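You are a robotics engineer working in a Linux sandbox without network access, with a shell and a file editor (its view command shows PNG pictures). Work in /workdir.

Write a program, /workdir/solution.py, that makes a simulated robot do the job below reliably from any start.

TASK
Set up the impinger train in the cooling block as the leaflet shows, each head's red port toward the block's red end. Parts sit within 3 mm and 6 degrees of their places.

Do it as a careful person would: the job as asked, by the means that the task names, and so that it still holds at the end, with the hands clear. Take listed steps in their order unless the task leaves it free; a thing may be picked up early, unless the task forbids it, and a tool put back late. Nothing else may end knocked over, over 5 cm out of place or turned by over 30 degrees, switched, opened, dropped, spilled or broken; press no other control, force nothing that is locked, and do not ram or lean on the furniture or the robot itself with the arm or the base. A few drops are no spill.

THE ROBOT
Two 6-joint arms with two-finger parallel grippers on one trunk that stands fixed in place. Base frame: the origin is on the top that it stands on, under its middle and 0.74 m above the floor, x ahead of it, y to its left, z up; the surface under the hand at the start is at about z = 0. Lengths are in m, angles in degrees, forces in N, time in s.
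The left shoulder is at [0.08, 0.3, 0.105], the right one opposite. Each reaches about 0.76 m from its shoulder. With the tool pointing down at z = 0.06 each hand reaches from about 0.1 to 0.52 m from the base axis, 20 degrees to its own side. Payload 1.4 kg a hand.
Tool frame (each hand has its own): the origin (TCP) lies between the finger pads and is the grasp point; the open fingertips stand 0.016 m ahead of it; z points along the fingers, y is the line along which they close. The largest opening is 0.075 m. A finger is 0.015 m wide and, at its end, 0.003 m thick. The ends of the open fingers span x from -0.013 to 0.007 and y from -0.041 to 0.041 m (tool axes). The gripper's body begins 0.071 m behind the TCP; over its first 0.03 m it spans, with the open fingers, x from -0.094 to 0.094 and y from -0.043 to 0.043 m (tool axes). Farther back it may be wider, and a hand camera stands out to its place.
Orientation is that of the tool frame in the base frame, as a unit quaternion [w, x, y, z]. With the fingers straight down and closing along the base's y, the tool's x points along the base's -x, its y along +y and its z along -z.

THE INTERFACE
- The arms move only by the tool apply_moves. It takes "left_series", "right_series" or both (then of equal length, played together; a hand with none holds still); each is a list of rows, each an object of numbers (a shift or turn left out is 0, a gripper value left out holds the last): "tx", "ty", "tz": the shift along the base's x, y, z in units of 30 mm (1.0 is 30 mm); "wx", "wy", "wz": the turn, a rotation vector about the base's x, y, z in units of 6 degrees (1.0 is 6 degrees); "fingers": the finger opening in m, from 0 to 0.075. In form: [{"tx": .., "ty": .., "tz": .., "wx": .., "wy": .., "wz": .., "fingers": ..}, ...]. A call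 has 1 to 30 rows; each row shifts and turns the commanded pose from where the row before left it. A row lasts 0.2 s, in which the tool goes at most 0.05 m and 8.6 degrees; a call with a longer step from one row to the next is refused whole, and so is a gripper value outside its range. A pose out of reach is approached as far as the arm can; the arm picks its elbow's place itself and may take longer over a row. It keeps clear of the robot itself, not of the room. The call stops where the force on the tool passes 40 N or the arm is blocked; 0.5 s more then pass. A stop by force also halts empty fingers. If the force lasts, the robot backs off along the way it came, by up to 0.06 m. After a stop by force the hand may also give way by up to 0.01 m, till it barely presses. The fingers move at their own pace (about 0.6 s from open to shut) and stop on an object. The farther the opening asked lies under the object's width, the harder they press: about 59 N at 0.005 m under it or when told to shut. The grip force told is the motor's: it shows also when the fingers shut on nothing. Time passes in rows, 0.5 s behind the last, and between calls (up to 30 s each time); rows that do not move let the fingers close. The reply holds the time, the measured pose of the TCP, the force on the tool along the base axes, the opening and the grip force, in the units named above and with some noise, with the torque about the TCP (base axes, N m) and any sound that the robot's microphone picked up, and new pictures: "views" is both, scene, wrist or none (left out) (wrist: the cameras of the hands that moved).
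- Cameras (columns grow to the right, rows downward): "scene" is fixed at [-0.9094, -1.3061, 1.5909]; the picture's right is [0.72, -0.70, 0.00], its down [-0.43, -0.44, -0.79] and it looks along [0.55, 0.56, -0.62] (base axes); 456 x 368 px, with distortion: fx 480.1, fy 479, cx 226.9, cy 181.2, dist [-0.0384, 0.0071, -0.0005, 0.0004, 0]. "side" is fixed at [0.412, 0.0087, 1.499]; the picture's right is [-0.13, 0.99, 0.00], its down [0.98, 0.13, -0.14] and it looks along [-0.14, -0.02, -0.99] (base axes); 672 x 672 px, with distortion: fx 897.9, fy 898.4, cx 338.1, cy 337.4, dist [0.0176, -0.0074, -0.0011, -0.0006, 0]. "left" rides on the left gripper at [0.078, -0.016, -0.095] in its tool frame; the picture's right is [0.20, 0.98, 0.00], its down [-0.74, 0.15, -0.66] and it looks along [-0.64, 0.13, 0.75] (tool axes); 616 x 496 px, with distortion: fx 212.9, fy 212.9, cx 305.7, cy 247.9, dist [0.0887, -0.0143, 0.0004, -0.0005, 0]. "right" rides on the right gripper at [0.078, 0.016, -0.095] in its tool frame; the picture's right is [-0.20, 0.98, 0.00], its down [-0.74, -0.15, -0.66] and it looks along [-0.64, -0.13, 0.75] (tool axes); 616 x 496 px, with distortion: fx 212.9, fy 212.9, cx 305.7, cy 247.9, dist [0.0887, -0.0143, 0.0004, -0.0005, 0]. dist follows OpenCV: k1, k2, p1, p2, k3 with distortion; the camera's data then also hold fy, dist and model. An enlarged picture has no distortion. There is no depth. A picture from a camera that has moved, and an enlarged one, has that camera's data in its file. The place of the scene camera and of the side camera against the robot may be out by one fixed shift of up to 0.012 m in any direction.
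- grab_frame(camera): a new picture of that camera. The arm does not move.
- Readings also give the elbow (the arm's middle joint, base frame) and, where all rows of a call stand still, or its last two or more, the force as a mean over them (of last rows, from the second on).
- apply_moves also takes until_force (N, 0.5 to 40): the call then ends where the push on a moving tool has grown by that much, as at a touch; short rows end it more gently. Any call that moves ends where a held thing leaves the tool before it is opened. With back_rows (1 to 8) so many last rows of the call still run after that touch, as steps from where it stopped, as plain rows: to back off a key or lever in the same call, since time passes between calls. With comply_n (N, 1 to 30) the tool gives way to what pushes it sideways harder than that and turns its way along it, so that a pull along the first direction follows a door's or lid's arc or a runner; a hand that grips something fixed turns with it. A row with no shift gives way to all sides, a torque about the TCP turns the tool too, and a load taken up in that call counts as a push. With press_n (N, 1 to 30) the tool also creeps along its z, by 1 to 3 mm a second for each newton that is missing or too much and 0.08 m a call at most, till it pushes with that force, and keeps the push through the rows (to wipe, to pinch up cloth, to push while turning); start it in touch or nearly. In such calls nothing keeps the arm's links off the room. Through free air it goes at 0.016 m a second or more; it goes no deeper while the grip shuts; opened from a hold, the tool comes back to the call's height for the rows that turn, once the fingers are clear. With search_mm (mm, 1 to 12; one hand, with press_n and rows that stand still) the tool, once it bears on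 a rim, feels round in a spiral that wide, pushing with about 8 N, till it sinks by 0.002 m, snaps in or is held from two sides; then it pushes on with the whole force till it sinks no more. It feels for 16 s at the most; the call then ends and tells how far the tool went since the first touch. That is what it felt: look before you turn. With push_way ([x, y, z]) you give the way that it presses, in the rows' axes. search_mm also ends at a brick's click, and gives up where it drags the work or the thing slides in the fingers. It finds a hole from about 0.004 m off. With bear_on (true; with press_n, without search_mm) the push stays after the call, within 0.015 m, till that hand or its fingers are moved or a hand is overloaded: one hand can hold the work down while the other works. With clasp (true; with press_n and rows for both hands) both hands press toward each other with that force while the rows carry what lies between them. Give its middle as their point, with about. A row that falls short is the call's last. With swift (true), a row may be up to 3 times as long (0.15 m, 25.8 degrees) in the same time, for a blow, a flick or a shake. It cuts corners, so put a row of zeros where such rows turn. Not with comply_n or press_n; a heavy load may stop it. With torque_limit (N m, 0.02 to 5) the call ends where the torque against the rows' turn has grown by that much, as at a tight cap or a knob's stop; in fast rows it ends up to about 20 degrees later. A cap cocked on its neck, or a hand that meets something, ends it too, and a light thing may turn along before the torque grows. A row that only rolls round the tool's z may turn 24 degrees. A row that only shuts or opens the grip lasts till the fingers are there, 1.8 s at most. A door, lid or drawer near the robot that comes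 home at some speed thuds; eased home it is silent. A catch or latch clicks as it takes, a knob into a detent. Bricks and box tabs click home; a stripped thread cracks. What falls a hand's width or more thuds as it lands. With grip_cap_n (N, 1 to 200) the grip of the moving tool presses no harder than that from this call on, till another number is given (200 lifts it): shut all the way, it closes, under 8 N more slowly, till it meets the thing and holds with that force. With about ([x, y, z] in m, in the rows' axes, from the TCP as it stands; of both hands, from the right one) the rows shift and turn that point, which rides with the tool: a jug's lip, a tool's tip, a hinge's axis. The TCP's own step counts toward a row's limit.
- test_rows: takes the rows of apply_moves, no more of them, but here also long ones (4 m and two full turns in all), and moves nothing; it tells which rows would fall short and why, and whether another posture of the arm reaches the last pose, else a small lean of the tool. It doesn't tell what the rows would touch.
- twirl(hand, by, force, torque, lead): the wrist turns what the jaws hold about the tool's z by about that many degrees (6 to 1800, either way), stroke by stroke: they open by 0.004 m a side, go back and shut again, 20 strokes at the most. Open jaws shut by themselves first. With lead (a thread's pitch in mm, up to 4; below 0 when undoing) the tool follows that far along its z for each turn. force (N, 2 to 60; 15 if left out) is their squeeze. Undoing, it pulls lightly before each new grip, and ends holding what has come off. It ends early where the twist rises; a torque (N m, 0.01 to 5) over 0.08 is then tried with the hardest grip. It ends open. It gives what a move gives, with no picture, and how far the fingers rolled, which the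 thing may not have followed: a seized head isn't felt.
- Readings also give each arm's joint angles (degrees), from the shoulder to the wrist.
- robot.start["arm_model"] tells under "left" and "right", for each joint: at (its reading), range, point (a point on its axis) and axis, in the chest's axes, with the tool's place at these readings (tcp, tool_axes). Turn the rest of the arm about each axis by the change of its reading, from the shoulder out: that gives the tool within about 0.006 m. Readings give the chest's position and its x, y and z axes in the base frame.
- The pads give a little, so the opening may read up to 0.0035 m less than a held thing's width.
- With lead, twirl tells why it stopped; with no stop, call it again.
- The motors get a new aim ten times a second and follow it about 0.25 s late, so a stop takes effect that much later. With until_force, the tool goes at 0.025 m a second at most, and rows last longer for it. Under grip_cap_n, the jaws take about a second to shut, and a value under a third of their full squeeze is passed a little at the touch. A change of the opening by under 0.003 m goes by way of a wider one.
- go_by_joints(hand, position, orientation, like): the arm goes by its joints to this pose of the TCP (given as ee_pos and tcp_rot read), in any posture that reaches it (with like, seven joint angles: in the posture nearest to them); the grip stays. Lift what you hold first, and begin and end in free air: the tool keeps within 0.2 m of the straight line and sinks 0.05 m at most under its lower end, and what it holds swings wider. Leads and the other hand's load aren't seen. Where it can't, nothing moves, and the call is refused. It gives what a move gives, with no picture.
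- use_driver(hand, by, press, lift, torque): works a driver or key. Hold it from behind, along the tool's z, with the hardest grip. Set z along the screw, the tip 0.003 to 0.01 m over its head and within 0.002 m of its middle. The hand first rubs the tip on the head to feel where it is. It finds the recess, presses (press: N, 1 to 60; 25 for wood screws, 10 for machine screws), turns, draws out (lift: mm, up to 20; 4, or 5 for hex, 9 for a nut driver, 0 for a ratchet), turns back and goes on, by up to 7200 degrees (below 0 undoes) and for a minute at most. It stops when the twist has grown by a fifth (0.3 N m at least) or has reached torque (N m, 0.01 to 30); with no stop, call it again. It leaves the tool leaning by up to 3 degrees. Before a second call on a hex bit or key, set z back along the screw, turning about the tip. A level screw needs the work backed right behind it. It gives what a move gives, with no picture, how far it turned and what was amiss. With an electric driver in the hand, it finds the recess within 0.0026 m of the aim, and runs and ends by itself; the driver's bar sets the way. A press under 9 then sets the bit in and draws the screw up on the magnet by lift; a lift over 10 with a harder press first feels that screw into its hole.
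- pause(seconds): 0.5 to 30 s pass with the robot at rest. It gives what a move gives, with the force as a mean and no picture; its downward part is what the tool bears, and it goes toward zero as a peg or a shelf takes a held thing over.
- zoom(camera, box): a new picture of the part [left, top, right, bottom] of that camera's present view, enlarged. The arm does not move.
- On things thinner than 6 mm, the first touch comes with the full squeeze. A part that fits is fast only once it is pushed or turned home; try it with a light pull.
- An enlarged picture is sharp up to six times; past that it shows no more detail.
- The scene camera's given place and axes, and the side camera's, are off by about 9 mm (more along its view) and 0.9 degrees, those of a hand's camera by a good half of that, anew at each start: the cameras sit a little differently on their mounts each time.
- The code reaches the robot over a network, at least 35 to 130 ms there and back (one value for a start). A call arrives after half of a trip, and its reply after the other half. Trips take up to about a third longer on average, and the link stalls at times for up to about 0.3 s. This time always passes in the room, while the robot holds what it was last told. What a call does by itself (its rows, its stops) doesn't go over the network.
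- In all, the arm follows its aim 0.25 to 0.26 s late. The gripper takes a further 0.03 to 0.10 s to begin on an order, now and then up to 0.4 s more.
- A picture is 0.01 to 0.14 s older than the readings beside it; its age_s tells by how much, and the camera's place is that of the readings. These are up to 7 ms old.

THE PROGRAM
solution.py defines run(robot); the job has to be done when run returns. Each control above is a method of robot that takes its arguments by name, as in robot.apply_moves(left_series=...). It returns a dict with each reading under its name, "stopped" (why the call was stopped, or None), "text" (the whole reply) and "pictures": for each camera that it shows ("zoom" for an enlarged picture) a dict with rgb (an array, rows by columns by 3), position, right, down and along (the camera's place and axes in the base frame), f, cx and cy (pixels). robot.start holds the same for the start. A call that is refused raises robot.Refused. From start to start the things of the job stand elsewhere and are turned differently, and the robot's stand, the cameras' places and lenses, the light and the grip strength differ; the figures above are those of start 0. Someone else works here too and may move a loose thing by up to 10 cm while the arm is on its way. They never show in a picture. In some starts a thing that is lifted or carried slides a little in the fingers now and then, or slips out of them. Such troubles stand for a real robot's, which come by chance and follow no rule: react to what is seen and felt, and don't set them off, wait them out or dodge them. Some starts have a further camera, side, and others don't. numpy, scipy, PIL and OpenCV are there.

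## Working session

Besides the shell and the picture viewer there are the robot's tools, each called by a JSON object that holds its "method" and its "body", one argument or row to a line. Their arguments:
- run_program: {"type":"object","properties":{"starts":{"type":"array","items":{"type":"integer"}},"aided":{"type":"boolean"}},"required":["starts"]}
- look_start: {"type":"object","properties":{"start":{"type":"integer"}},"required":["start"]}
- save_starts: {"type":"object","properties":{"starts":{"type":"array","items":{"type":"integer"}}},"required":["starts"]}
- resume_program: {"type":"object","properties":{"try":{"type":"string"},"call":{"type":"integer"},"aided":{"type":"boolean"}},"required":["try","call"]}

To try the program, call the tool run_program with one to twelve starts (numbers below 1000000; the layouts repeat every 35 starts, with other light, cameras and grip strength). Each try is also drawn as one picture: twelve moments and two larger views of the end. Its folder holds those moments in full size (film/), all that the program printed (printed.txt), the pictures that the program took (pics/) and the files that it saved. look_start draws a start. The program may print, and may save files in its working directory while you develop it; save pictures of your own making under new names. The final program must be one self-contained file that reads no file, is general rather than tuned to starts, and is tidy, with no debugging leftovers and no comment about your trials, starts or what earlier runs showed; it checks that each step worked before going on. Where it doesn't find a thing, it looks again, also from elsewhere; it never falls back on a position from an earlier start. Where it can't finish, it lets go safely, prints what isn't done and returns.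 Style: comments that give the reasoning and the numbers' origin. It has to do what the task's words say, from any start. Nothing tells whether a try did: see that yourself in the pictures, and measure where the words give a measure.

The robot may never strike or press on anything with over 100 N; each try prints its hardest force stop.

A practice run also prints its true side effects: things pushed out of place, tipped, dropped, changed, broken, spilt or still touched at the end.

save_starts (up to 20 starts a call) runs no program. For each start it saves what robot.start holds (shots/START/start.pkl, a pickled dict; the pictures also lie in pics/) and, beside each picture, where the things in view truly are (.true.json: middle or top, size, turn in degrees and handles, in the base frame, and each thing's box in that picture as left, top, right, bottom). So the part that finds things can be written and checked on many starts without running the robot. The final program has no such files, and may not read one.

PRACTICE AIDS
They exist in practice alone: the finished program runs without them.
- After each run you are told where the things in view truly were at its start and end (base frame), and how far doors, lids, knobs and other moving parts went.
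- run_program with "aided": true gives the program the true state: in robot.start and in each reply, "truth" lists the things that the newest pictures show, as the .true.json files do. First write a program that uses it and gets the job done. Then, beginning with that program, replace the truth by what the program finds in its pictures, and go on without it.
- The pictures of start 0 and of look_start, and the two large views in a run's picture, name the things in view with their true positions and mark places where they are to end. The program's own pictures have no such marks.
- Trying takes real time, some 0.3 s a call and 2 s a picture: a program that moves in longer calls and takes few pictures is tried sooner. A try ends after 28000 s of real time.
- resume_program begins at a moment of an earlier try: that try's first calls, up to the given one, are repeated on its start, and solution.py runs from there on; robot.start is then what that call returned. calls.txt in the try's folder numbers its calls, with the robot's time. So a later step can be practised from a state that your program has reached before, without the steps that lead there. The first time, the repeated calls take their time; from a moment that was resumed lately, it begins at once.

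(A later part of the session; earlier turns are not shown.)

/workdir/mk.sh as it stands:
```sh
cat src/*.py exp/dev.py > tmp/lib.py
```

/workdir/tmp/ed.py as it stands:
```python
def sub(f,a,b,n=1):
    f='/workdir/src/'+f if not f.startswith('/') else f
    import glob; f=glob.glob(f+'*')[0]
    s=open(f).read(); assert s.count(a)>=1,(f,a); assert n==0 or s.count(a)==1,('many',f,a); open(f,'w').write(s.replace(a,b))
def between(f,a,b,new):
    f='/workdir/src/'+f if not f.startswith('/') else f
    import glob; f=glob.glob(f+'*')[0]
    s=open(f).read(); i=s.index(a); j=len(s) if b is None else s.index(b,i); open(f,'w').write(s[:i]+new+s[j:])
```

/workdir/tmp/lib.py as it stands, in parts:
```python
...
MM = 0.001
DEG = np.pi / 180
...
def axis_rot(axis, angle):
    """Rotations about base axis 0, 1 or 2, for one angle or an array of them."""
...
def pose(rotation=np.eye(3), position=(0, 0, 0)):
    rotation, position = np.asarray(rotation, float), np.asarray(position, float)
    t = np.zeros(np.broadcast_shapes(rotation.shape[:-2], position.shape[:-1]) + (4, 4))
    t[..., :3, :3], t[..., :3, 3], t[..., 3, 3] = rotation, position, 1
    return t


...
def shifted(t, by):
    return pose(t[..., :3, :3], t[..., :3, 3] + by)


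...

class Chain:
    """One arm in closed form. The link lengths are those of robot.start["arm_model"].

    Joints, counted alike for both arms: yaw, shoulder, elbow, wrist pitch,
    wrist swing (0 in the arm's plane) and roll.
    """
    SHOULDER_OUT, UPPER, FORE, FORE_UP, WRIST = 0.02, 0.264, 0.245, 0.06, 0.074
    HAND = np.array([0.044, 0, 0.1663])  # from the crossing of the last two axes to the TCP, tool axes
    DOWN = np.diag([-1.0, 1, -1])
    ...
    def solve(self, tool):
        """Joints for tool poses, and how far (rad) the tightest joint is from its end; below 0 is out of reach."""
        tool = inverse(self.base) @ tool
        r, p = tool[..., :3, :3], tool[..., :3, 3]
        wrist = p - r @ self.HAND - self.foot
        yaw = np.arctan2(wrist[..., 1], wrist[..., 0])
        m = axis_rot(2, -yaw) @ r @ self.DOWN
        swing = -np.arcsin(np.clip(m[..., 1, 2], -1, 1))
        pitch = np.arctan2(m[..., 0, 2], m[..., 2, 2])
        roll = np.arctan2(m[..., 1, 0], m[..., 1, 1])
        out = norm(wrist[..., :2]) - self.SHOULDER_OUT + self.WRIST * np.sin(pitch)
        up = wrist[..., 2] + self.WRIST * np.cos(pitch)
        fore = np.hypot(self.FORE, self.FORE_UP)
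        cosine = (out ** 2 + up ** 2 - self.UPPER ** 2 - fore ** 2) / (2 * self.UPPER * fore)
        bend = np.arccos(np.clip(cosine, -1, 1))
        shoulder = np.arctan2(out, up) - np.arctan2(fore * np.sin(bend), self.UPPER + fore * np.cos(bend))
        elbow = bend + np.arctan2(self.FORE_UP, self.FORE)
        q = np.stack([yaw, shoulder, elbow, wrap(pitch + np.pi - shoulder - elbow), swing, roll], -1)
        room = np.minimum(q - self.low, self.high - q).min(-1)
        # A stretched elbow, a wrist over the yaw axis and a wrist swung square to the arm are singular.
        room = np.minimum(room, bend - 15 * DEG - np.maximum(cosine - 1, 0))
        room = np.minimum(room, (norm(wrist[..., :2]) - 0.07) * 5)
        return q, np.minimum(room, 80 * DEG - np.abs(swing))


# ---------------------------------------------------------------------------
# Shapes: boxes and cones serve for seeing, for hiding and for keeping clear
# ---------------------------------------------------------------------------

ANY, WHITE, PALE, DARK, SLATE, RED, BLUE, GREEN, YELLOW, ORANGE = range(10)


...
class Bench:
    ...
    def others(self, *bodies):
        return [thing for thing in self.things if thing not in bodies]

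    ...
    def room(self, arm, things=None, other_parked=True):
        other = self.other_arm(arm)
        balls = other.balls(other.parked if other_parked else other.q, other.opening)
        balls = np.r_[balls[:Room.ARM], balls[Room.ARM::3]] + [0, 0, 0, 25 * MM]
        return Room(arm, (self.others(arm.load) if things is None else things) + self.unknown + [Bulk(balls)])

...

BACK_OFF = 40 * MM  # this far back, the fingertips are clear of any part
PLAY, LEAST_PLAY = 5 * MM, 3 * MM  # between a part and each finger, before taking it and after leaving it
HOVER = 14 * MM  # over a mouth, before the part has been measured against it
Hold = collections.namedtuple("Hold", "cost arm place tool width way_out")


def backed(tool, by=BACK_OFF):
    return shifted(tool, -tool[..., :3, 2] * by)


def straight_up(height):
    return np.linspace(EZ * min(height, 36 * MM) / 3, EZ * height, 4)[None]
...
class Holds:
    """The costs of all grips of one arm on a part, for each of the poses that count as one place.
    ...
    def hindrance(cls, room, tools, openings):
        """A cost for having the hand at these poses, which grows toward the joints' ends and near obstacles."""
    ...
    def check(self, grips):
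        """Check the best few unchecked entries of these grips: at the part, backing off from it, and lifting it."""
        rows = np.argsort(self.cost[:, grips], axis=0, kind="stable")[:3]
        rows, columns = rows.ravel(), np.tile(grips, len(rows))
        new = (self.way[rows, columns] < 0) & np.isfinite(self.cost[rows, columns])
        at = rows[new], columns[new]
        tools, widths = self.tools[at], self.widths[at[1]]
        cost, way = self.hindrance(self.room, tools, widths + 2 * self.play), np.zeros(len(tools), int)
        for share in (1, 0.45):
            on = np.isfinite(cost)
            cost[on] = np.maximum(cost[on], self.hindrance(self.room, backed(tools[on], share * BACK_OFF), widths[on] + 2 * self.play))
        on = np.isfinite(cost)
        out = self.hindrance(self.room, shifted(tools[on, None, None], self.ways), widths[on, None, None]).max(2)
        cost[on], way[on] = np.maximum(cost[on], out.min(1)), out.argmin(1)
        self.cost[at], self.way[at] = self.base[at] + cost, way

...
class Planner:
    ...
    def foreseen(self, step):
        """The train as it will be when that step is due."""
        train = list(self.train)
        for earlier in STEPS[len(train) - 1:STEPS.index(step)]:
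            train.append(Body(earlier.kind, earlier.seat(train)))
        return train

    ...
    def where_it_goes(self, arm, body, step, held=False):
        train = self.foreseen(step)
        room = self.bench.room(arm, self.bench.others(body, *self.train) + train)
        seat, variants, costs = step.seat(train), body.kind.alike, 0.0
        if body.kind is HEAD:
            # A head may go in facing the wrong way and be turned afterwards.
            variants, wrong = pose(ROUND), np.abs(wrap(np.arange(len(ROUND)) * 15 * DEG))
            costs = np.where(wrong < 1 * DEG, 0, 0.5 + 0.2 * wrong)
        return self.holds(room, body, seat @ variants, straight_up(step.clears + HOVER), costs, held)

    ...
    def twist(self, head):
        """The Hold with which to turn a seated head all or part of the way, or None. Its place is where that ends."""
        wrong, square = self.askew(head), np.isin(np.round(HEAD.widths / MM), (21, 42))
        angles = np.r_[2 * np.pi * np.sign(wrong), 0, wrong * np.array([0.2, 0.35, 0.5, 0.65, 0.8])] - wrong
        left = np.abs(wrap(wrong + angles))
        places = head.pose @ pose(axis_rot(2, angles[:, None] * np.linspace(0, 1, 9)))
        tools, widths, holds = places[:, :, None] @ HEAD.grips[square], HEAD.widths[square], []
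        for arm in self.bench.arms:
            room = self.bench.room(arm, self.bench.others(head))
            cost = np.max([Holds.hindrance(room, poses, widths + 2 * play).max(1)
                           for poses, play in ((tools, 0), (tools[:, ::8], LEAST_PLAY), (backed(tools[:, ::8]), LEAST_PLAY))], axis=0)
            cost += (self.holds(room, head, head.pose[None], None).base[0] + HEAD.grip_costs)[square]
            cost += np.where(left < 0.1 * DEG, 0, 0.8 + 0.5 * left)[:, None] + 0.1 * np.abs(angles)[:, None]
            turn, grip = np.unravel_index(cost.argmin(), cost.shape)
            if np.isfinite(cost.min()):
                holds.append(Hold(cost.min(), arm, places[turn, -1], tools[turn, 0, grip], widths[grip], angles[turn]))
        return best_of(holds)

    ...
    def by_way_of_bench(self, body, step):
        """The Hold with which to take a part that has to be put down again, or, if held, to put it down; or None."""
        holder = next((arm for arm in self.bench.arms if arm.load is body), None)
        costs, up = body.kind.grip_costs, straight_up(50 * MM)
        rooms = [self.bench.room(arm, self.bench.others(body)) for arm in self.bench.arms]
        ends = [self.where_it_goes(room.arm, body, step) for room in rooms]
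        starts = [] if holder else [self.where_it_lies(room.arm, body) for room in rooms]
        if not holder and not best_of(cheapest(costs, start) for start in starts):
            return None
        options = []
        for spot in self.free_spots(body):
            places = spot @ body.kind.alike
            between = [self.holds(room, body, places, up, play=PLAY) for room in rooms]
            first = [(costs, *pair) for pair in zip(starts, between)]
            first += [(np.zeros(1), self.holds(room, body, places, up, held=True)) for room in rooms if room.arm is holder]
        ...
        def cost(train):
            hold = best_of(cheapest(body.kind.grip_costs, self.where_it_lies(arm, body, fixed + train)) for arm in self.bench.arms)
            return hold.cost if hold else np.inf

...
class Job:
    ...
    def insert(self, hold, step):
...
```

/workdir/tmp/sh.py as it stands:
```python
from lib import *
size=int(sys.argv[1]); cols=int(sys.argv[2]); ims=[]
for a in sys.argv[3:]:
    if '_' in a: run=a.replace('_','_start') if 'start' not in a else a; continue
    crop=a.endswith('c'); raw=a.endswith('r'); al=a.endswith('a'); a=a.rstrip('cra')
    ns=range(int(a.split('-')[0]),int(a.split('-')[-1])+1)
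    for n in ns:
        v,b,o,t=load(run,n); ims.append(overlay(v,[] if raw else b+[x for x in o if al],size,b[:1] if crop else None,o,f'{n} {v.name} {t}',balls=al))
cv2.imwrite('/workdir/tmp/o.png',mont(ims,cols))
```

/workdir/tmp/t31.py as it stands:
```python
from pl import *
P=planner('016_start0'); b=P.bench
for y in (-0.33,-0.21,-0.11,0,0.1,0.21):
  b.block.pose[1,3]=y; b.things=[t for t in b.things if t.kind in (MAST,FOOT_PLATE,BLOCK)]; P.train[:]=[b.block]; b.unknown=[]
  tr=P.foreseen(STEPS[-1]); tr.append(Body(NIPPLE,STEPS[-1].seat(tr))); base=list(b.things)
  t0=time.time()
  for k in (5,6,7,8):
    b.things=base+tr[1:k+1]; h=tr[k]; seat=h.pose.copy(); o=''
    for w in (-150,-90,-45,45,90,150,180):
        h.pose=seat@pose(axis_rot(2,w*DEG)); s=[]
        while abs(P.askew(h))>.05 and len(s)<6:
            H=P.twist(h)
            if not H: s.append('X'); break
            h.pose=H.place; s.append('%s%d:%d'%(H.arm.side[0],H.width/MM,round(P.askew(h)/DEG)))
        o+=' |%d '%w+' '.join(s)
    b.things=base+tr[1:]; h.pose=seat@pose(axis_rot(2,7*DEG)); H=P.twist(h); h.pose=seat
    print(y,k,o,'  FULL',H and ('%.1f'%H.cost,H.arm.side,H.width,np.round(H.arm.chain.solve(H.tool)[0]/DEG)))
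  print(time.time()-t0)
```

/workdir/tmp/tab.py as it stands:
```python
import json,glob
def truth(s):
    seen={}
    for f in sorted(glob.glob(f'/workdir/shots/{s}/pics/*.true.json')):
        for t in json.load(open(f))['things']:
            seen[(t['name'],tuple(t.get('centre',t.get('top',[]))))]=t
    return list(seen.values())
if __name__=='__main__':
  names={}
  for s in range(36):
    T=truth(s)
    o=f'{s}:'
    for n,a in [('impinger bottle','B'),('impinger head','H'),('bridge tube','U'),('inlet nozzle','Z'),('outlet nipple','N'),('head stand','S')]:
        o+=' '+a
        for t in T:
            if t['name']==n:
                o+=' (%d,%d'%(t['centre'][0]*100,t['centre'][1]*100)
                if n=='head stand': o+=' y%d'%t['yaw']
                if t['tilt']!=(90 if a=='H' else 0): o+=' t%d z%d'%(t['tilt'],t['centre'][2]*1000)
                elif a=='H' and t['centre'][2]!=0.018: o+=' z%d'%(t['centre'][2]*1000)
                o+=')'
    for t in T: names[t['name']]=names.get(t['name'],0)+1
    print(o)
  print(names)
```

```bash
cd /workdir; cat > tmp/p2.py <<'E'
from ed import *
sub('10_','''        return q, np.minimum(room, 80 * DEG - np.abs(swing))
''','''        return q, np.minimum(room, 80 * DEG - np.abs(swing))

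    def backed(self, tool, by=BACK_OFF):
        """The tool drawn back. Where the wrist would meet its end on rising, it leans outward a little as it goes."""
        tool = shifted(tool, -tool[..., :3, 2] * by)
        q = self.solve(tool)[0]
        lean, yaw = np.clip(q[..., 3] - self.high[3] + 12 * DEG, 0, 10 * DEG * by / BACK_OFF), axis_rot(2, q[..., 0])
        return pose(yaw @ axis_rot(1, -lean) @ np.swapaxes(yaw, -1, -2) @ tool[..., :3, :3], tool[..., :3, 3])
''')
sub('10_','''class Chain:''','''BACK_OFF = 40 * MM  # this far back, the fingertips are clear of any part


class Chain:''')
sub('70_','''BACK_OFF = 40 * MM  # this far back, the fingertips are clear of any part
''','')
sub('70_','''def backed(tool, by=BACK_OFF):
    return shifted(tool, -tool[..., :3, 2] * by)


''','')
sub('70_','''            cost[on] = np.maximum(cost[on], self.hindrance(self.room, backed(tools[on], share * BACK_OFF), widths[on] + 2 * self.play))''',
'''            back = self.room.arm.chain.backed(tools[on], share * BACK_OFF)
            cost[on] = np.maximum(cost[on], self.hindrance(self.room, back, widths[on] + 2 * self.play))''')
sub('70_','''            cost = np.max([Holds.hindrance(room, poses, widths + 2 * play).max(1)
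                           for poses, play in ((tools, 0), (tools[:, ::8], LEAST_PLAY), (backed(tools[:, ::8]), LEAST_PLAY))], axis=0)
''','''            cost = np.where((arm.chain.solve(tools)[1] > 3 * DEG).all(1), 0, np.inf)
            for poses, play in ((tools[:, ::8], LEAST_PLAY), (arm.chain.backed(tools[:, ::8]), LEAST_PLAY), (tools, 0)):
                turn, grip = np.nonzero(np.isfinite(cost))
                more = Holds.hindrance(room, poses[turn, :, grip], widths[grip, None] + 2 * play)
                cost[turn, grip] = np.maximum(cost[turn, grip], more.max(1))
''')
sub('70_','0.5 + 0.2 * wrong','0.4 + 0.5 * wrong')
sub('70_','''        ends = [self.where_it_goes(room.arm, body, step) for room in rooms]
''','''        ends = [self.where_it_goes(room.arm, body, step) for room in rooms]
''')
sub('70_','''        rooms = [self.bench.room(arm, self.bench.others(body)) for arm in self.bench.arms]
''','''        rooms = [self.bench.room(arm, self.bench.others(body, *self.train) + self.foreseen(step)) for arm in self.bench.arms]
''')
E
cd tmp; python3 p2.py; cd ..; sh mk.sh; cd tmp; sed -i 's/for y in (-0.33,-0.21,-0.11,0,0.1,0.21)/for y in (-0.33,-0.21,-0.11,0)/' t31.py; python3 t31.py
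```

```text
-0.33 5  |-150 r21:0 |-90 r42:0 |-45 r42:0 |45 r42:0 |90 r42:0 |150 r21:0 |180 r21:0   FULL ('3.6', 'left', np.float64(0.021), array([-50.,  37., 102., -49., -33.,  -0.]))
-0.33 6  |-150 r21:0 |-90 r42:0 |-45 r42:0 |45 r42:0 |90 r42:0 |150 r21:0 |180 r21:0   FULL None
-0.33 7  |-150 r21:0 |-90 r42:0 |-45 r42:0 |45 r42:0 |90 r42:0 |150 r21:0 |180 r21:0   FULL None
-0.33 8  |-150 r21:0 |-90 r42:0 |-45 r42:0 |45 r42:0 |90 r42:0 |150 r21:0 |180 r21:0   FULL ('2.7', 'right', np.float64(0.042), array([-46.,  -7., 163., -66.,  53.,   0.]))
1.5934972763061523
-0.21 5  |-150 r42:-98 l42:0 |-90 l42:0 |-45 r42:0 |45 r42:0 |90 r42:0 |150 l42:98 r42:0 |180 l42:63 r42:0   FULL ('2.2', 'right', np.float64(0.042), array([ 49.,  -4., 160., -67., -43.,  -0.]))
-0.21 6  |-150 r21:0 |-90 r42:0 |-45 r42:0 |45 r42:0 |90 r42:0 |150 r21:0 |180 r21:0   FULL ('3.0', 'left', np.float64(0.042), array([ -73.,   58.,   46.,   59.,   59., -109.]))
-0.21 7  |-150 r21:0 |-90 r42:0 |-45 r42:0 |45 r42:0 |90 r42:0 |150 r21:0 |180 r21:0   FULL None
-0.21 8  |-150 r21:0 |-90 r42:0 |-45 r42:0 |45 r42:0 |90 r42:0 |150 r21:0 |180 r21:0   FULL ('3.4', 'right', np.float64(0.021), array([ -2.,   9.,  91.,  77., -15., -81.]))
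1.7669389247894287
-0.11 5  |-150 r42:-75 l42:0 |-90 l42:0 |-45 l42:0 |45 r42:0 |90 r42:0 |150 l42:75 r42:0 |180 l42:90 r42:0   FULL ('2.1', 'right', np.float64(0.042), array([ 61.,  13., 142., -64., -55.,  -0.]))
-0.11 6  |-150 r42:-75 l42:0 |-90 l42:0 |-45 l42:0 |45 r42:0 |90 r42:0 |150 l42:98 r42:0 |180 l42:90 r42:0   FULL ('1.8', 'right', np.float64(0.042), array([ 55.,   1., 156., -67., -48.,  -0.]))
-0.11 7  |-150 r21:0 |-90 r21:0 |-45 r42:0 |45 r42:0 |90 r42:0 |150 r21:53 r42:0 |180 r42:144 r42:0   FULL ('3.2', 'left', np.float64(0.042), array([ -72.,   48.,   65.,   49.,   58., -111.]))
-0.11 8  |-150 r21:0 |-90 r42:0 |-45 r42:0 |45 r42:0 |90 r42:0 |150 r21:0 |180 r21:0   FULL ('3.3', 'right', np.float64(0.042), array([ 22., -35., 160., -19., -15.,  -4.]))
1.9783222675323486
0 5  |-150 r42:-98 l42:0 |-90 l42:0 |-45 l42:0 |45 l42:0 |90 r42:0 |150 l42:98 r42:0 |180 l42:90 r42:0   FULL ('2.1', 'left', np.float64(0.042), array([-55.,   3., 153., -67.,  62.,   0.]))
0 6  |-150 r42:-75 l42:0 |-90 l42:0 |-45 l42:0 |45 r42:0 |90 r42:0 |150 l42:75 r42:0 |180 l42:90 r42:0   FULL ('1.9', 'right', np.float64(0.042), array([ 65.,  19., 133., -62., -58.,  -0.]))
0 7  |-150 r42:-75 l42:0 |-90 l42:0 |-45 l42:0 |45 r42:0 |90 r42:0 |150 l42:75 r42:0 |180 l42:90 r42:0   FULL ('1.8', 'right', np.float64(0.042), array([ 59.,   8., 148., -66., -52.,  -0.]))
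0 8  |-150 r42:-98 r21:0 |-90 r21:0 |-45 r42:0 |45 r42:0 |90 r42:0 |150 l42:98 r42:0 |180 l42:117 r42:0   FULL ('2.4', 'right', np.float64(0.042), array([ 49.,  -4., 160., -67., -43.,  -0.]))
2.142214775085449
```

```bash
cd /workdir; for s in 0 1 2 3 6 7 8 9 10 11 12 13; do echo -n "$s: "; grep fixture runs/016_start$s/note.txt | awk '{printf "%s %s %s %s | ", $6, $(NF-2), $(NF-1), $NF}' | cut -c1-260; echo; done; grep -n "examine bridge" runs/016_start7/note.txt | sed 's/  */ /g' | cut -c1-100 | head -40; python3 - <<'E'
import sys; sys.path.insert(0,'tmp')
from tab import truth
for s in range(35):
    for t in truth(s):
        if t['name'] in('fittings block','leaflet'): print(s,t)
E
```

```text
0: leaflet scene 1.05 #57 | fittings scene 1.13 #58 | head scene 0.23 #59 | head scene 0.90 #76 | 

1: leaflet side 1.09 #16 | fittings side 1.23 #17 | head side 0.96 #18 | 

2: leaflet side 1.09 #16 | fittings side 1.31 #17 | head side 0.83 #18 | 

3: leaflet side 1.17 #16 | fittings side 1.32 #17 | head side 0.86 #18 | 

6: leaflet side 1.14 #16 | fittings side 1.38 #17 | head side 0.85 #18 | 

7: leaflet side 1.12 #52 | fittings side 0.82 #53 | head side 0.93 #54 | 

8: leaflet side 1.04 #28 | fittings side 1.28 #29 | head side 0.76 #30 | 

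9: leaflet side 1.11 #70 | fittings side 1.03 #71 | head side 0.75 #72 | 

10: leaflet side 1.01 #16 | fittings side 1.33 #17 | head side 0.92 #18 | 

11: leaflet side 1.13 #28 | fittings side 1.35 #29 | head side 0.77 #30 | 

12: leaflet side 1.13 #28 | fittings side 1.18 #29 | head side 0.83 #30 | 

13: leaflet side 1.16 #76 | fittings side 1.26 #77 | head side 0.89 #78 | 

73: 75 130 9 c46 examine bridge side [ 310.3 -312.99 40. ] 1.08 #57
95: 141 251 33 c80 examine bridge side [ 230.64 -112.71 40. ] 1.02 #88
102: 184 293 39 c100 examine bridge left [ 613.39 -796.01 40. ] 0.00 None
103: 184 295 39 c101 examine bridge left [ 572.03 -797.89 40. ] 0.00 None
104: 184 295 39 c102 examine bridge left [ 536.54 -796.49 40. ] 0.00 None
107: 211 319 41 c115 examine bridge right [311.82 184.19 40. ] 0.42 #101
108: 211 325 42 c119 examine bridge side [370.71 231.42 40. ] 0.49 #102
109: 211 326 42 c120 examine bridge side [338.52 224.79 40. ] 0.43 #103
110: 211 330 44 c123 examine bridge scene [ 486.89 -840.45 40. ] 0.00 None
111: 211 331 44 c124 examine bridge scene [ 457.53 -818.26 40. ] 0.00 None
112: 211 332 44 c125 examine bridge scene [ 452.47 -851.6 40. ] 0.00 None
113: 211 333 44 c126 examine bridge scene [ 416.94 -841.75 40. ] 0.00 None
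114: 211 334 45 c127 examine bridge scene [ 386.06 -829.15 40. ] 0.20 #104
115: 211 335 45 c128 examine bridge scene [ 428.09 -804.4 40. ] 0.00 None
116: 211 336 45 c129 examine bridge scene [ 512.98 -866.29 40. ] 0.00 None
117: 211 337 46 c130 examine bridge scene [ 370.23 -798.91 40. ] 0.00 None
118: 211 338 46 c131 examine bridge scene [ 480.01 -875.95 40. ] 0.00 None
119: 236 352 48 c139 examine bridge left [ 615.17 -842.83 40. ] 0.07 #105
120: 236 353 48 c140 examine bridge left [ 590.09 -822.29 40. ] 0.06 #106
121: 236 354 48 c141 examine bridge left [ 551.31 -836.76 40. ] 0.00 None
122: 236 355 48 c142 examine bridge left [ 618.25 -805.77 40. ] 0.15 #107
123: 236 355 48 c143 examine bridge left [ 557.99 -803.81 40. ] 0.00 None
124: 236 356 48 c144 examine bridge left [ 581.87 -857.17 40. ] 0.00 None
125: 236 357 48 c145 examine bridge left [ 526.15 -815.6 40. ] 0.00 None
126: 236 358 48 c146 examine bridge left [ 506.08 -841.81 40. ] 0.00 None
127: 236 359 48 c147 examine bridge left [ 640.85 -863.85 40. ] 0.13 #108
128: 236 360 48 c148 examine bridge left [ 474.57 -826.53 40. ] 0.00 None
129: 242 364 49 c151 examine bridge left [335.33 216.48 40. ] 0.40 #109
130: 251 371 50 c156 examine bridge right [ 525.56 -848.09 40. ] 0.00 None
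131: 251 372 50 c157 examine bridge right [ 574.98 -848.23 40. ] 0.00 None
132: 251 373 50 c158 examine bridge right [ 278.96 -849.01 40. ] 0.00 None
133: 251 374 50 c159 examine bridge right [ 492.02 -847.99 40. ] 0.00 None
134: 251 374 50 c160 examine bridge right [ 406.08 -847.73 40. ] 0.00 None
135: 251 375 50 c161 examine bridge right [ 312.15 -845.7 40. ] 0.00 None
136: 251 376 50 c162 examine bridge right [ 605.92 -858.81 40. ] 0.00 None
137: 251 376 50 c163 examine bridge right [ 453.37 -845.72 40. ] 0.00 None
138: 251 377 50 c164 examine bridge right [ 373.63 -847.63 40. ] 0.00 None
139: 251 378 50 c165 examine bridge right [ 550.92 -873.09 40. ] 0.00 None
140: 257 382 51 c168 examine bridge right [342.67 189.3 40. ] 0.44 #110
141: 257 383 51 c169 examine bridge right [343.46 224.43 40. ] 0.46 #111
17 {'name': 'leaflet', 'centre': [0.611, 0.162, 0.133], 'size': [0.42, 0.193, 0.265], 'yaw': -88.0, 'tilt': 0, 'foot_top_z': [0.0, 0.265], 'box': [369, 28, 627, 321]}
17 {'name': 'fittings block', 'centre': [0.25, 0.09, 0.01], 'size': [0.33, 0.044, 0.02], 'yaw': -90.0, 'tilt': 0, 'foot_top_z': [0.0, 0.02], 'box': [284, 263, 404, 417]}
24 {'name': 'leaflet', 'centre': [0.579, 0.2, 0.133], 'size': [0.42, 0.193, 0.265], 'yaw': -96.0, 'tilt': 0, 'foot_top_z': [0.0, 0.265], 'box': [253, 16, 521, 322]}
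24 {'name': 'fittings block', 'centre': [0.25, 0.09, 0.01], 'size': [0.33, 0.044, 0.02], 'yaw': -90.0, 'tilt': 0, 'foot_top_z': [0.0, 0.02], 'box': [220, 338, 414, 471]}
27 {'name': 'fittings block', 'centre': [0.25, 0.09, 0.01], 'size': [0.33, 0.044, 0.02], 'yaw': -90.0, 'tilt': 0, 'foot_top_z': [0.0, 0.02], 'box': [202, 275, 393, 362]}
27 {'name': 'leaflet', 'centre': [0.624, 0.13, 0.133], 'size': [0.42, 0.193, 0.265], 'yaw': -90.0, 'tilt': 0, 'foot_top_z': [0.0, 0.265], 'box': [223, -2, 503, 208]}
29 {'name': 'fittings block', 'centre': [0.25, 0.09, 0.01], 'size': [0.33, 0.044, 0.02], 'yaw': -90.0, 'tilt': 0, 'foot_top_z': [0.0, 0.02], 'box': [251, 300, 412, 427]}
29 {'name': 'leaflet', 'centre': [0.624, 0.13, 0.133], 'size': [0.42, 0.193, 0.265], 'yaw': -90.0, 'tilt': 0, 'foot_top_z': [0.0, 0.265], 'box': [319, 38, 586, 305]}
31 {'name': 'leaflet', 'centre': [0.56, -0.084, 0.133], 'size': [0.42, 0.193, 0.265], 'yaw': -90.0, 'tilt': 0, 'foot_top_z': [0.0, 0.265], 'box': [278, 81, 564, 322]}
```

```bash
cd /workdir/tmp; python3 sh.py 640 2 016_7 53a 016_8 29a 016_7 54 016_8 30; grep -n "block" ../runs/016_start7/note.txt ../runs/016_start13/note.txt | awk '{print $1,$(NF-3),$(NF-2),$(NF-1),$NF}' | cut -d/ -f3- | awk 'NR%4==0' | head -40
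```

```text
016_start7/note.txt:7: left 0.88 1.00 #4
016_start7/note.txt:16: right 0.83 1.00 #8
016_start7/note.txt:24: right 0.73 1.00 #12
016_start7/note.txt:28: right 0.35 0.34 #16
016_start7/note.txt:32: right 0.73 1.00 #20
016_start7/note.txt:36: right 0.38 0.87 #24
016_start7/note.txt:40: right 0.24 0.35 #28
016_start7/note.txt:44: right 0.32 0.35 #32
016_start7/note.txt:48: right 0.26 1.00 #36
016_start7/note.txt:52: right 0.22 0.64 #40
016_start7/note.txt:56: right 0.26 0.48 #44
016_start7/note.txt:60: right 0.85 1.00 #48
016_start13/note.txt:1: side 0.83 1.00 #1
016_start13/note.txt:8: left 0.26 0.46 #5
016_start13/note.txt:12: left 0.20 0.31 #9
016_start13/note.txt:16: left 0.21 0.40 #13
016_start13/note.txt:21: left 0.69 1.00 #17
016_start13/note.txt:27: left 0.33 0.56 #21
016_start13/note.txt:31: left 0.20 0.88 #25
016_start13/note.txt:35: left 0.20 0.70 #29
016_start13/note.txt:39: left 0.18 0.47 #33
016_start13/note.txt:43: left 0.26 0.70 #37
016_start13/note.txt:47: left 0.17 0.38 #41
016_start13/note.txt:51: left 0.19 0.33 #45
016_start13/note.txt:55: left 0.22 0.65 #49
016_start13/note.txt:59: left 0.27 0.31 #53
016_start13/note.txt:66: right 0.32 0.33 #57
016_start13/note.txt:70: right 0.20 0.30 #61
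016_start13/note.txt:74: right 0.27 0.34 #65
016_start13/note.txt:78: right 0.78 1.00 #69
016_start13/note.txt:86: right 0.89 1.00 #73
```

View /workdir/tmp/o.png

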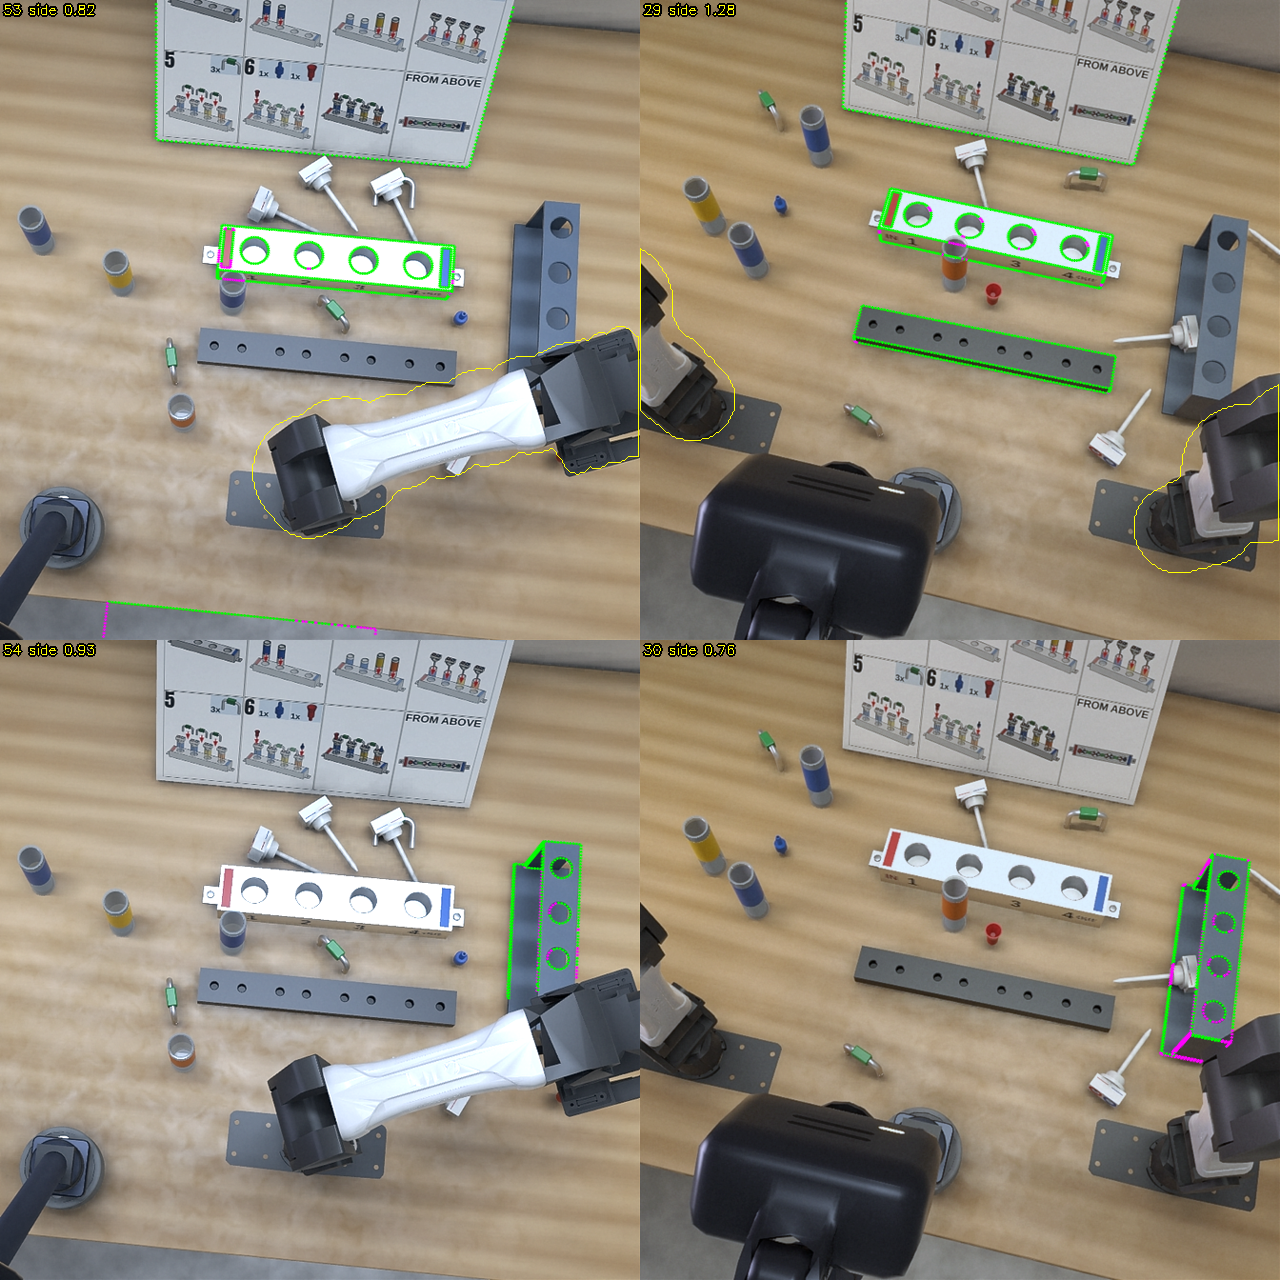

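```bash
cd /workdir/tmp; grep  "block\|adjust" ../runs/016_start13/note.txt | sed 's/  */ /g' | awk '{k=$4; if(k!=p){print}; p=k}' | cut -c1-90;  grep  "block\|adjust" ../runs/016_start7/note.txt | sed 's/  */ /g' | awk '{k=$4; if(k!=p){print}; p=k}' | cut -c1-90 | tail -10; python3 sh.py 420 3 016_13 5 016_13 20 016_13 33 016_13 57 016_7 14 016_7 27
```

```text
 9 12 1 c5 block side 0.83 1.00 #1
 16 23 2 c8 block left 0.87 0.89 #2
 19 27 2 c10 block left 0.85 1.00 #3
 24 33 2 c12 block left 0.29 0.46 #4
 26 36 2 c14 block left 0.69 1.00 #16
 29 40 3 c16 block left 0.69 1.00 #17
 34 46 3 c18 block left 0.70 1.00 #18
 39 53 3 c20 block left 0.54 1.00 #19
 41 56 3 c22 block left 0.22 0.41 #31
 43 59 3 c24 block left 0.24 0.31 #43
 46 65 4 c26 block left 0.69 1.00 #55
 55 77 4 c30 block right 0.86 1.00 #56
 58 83 5 c32 block right 0.32 0.33 #57
 63 90 5 c34 block right 0.78 1.00 #69
 65 94 5 c36 block right 0.74 1.00 #70
 68 99 5 c38 block right 0.80 0.99 #71
 71 104 6 c40 block right 0.87 1.00 #72
 73 108 6 c42 block right 0.89 1.00 #73
 77 115 6 c44 block side 0.85 1.00 #74
 77 116 6 c45 block scene 0.70 1.00 #75
 46 71 4 c25 block right 0.74 1.00 #9
 49 76 4 c27 block right 0.79 1.00 #10
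 52 81 5 c29 block right 0.68 0.98 #11
 54 85 5 c31 block right 0.73 1.00 #12
 57 88 5 c33 block right 0.38 0.87 #24
 59 92 6 c35 block right 0.26 1.00 #36
 64 100 6 c37 block right 0.85 1.00 #48
 71 108 6 c39 block right 0.68 1.00 #49
 75 114 6 c41 block side 0.89 1.00 #50
 75 115 7 c42 block scene 0.74 0.98 #51
```

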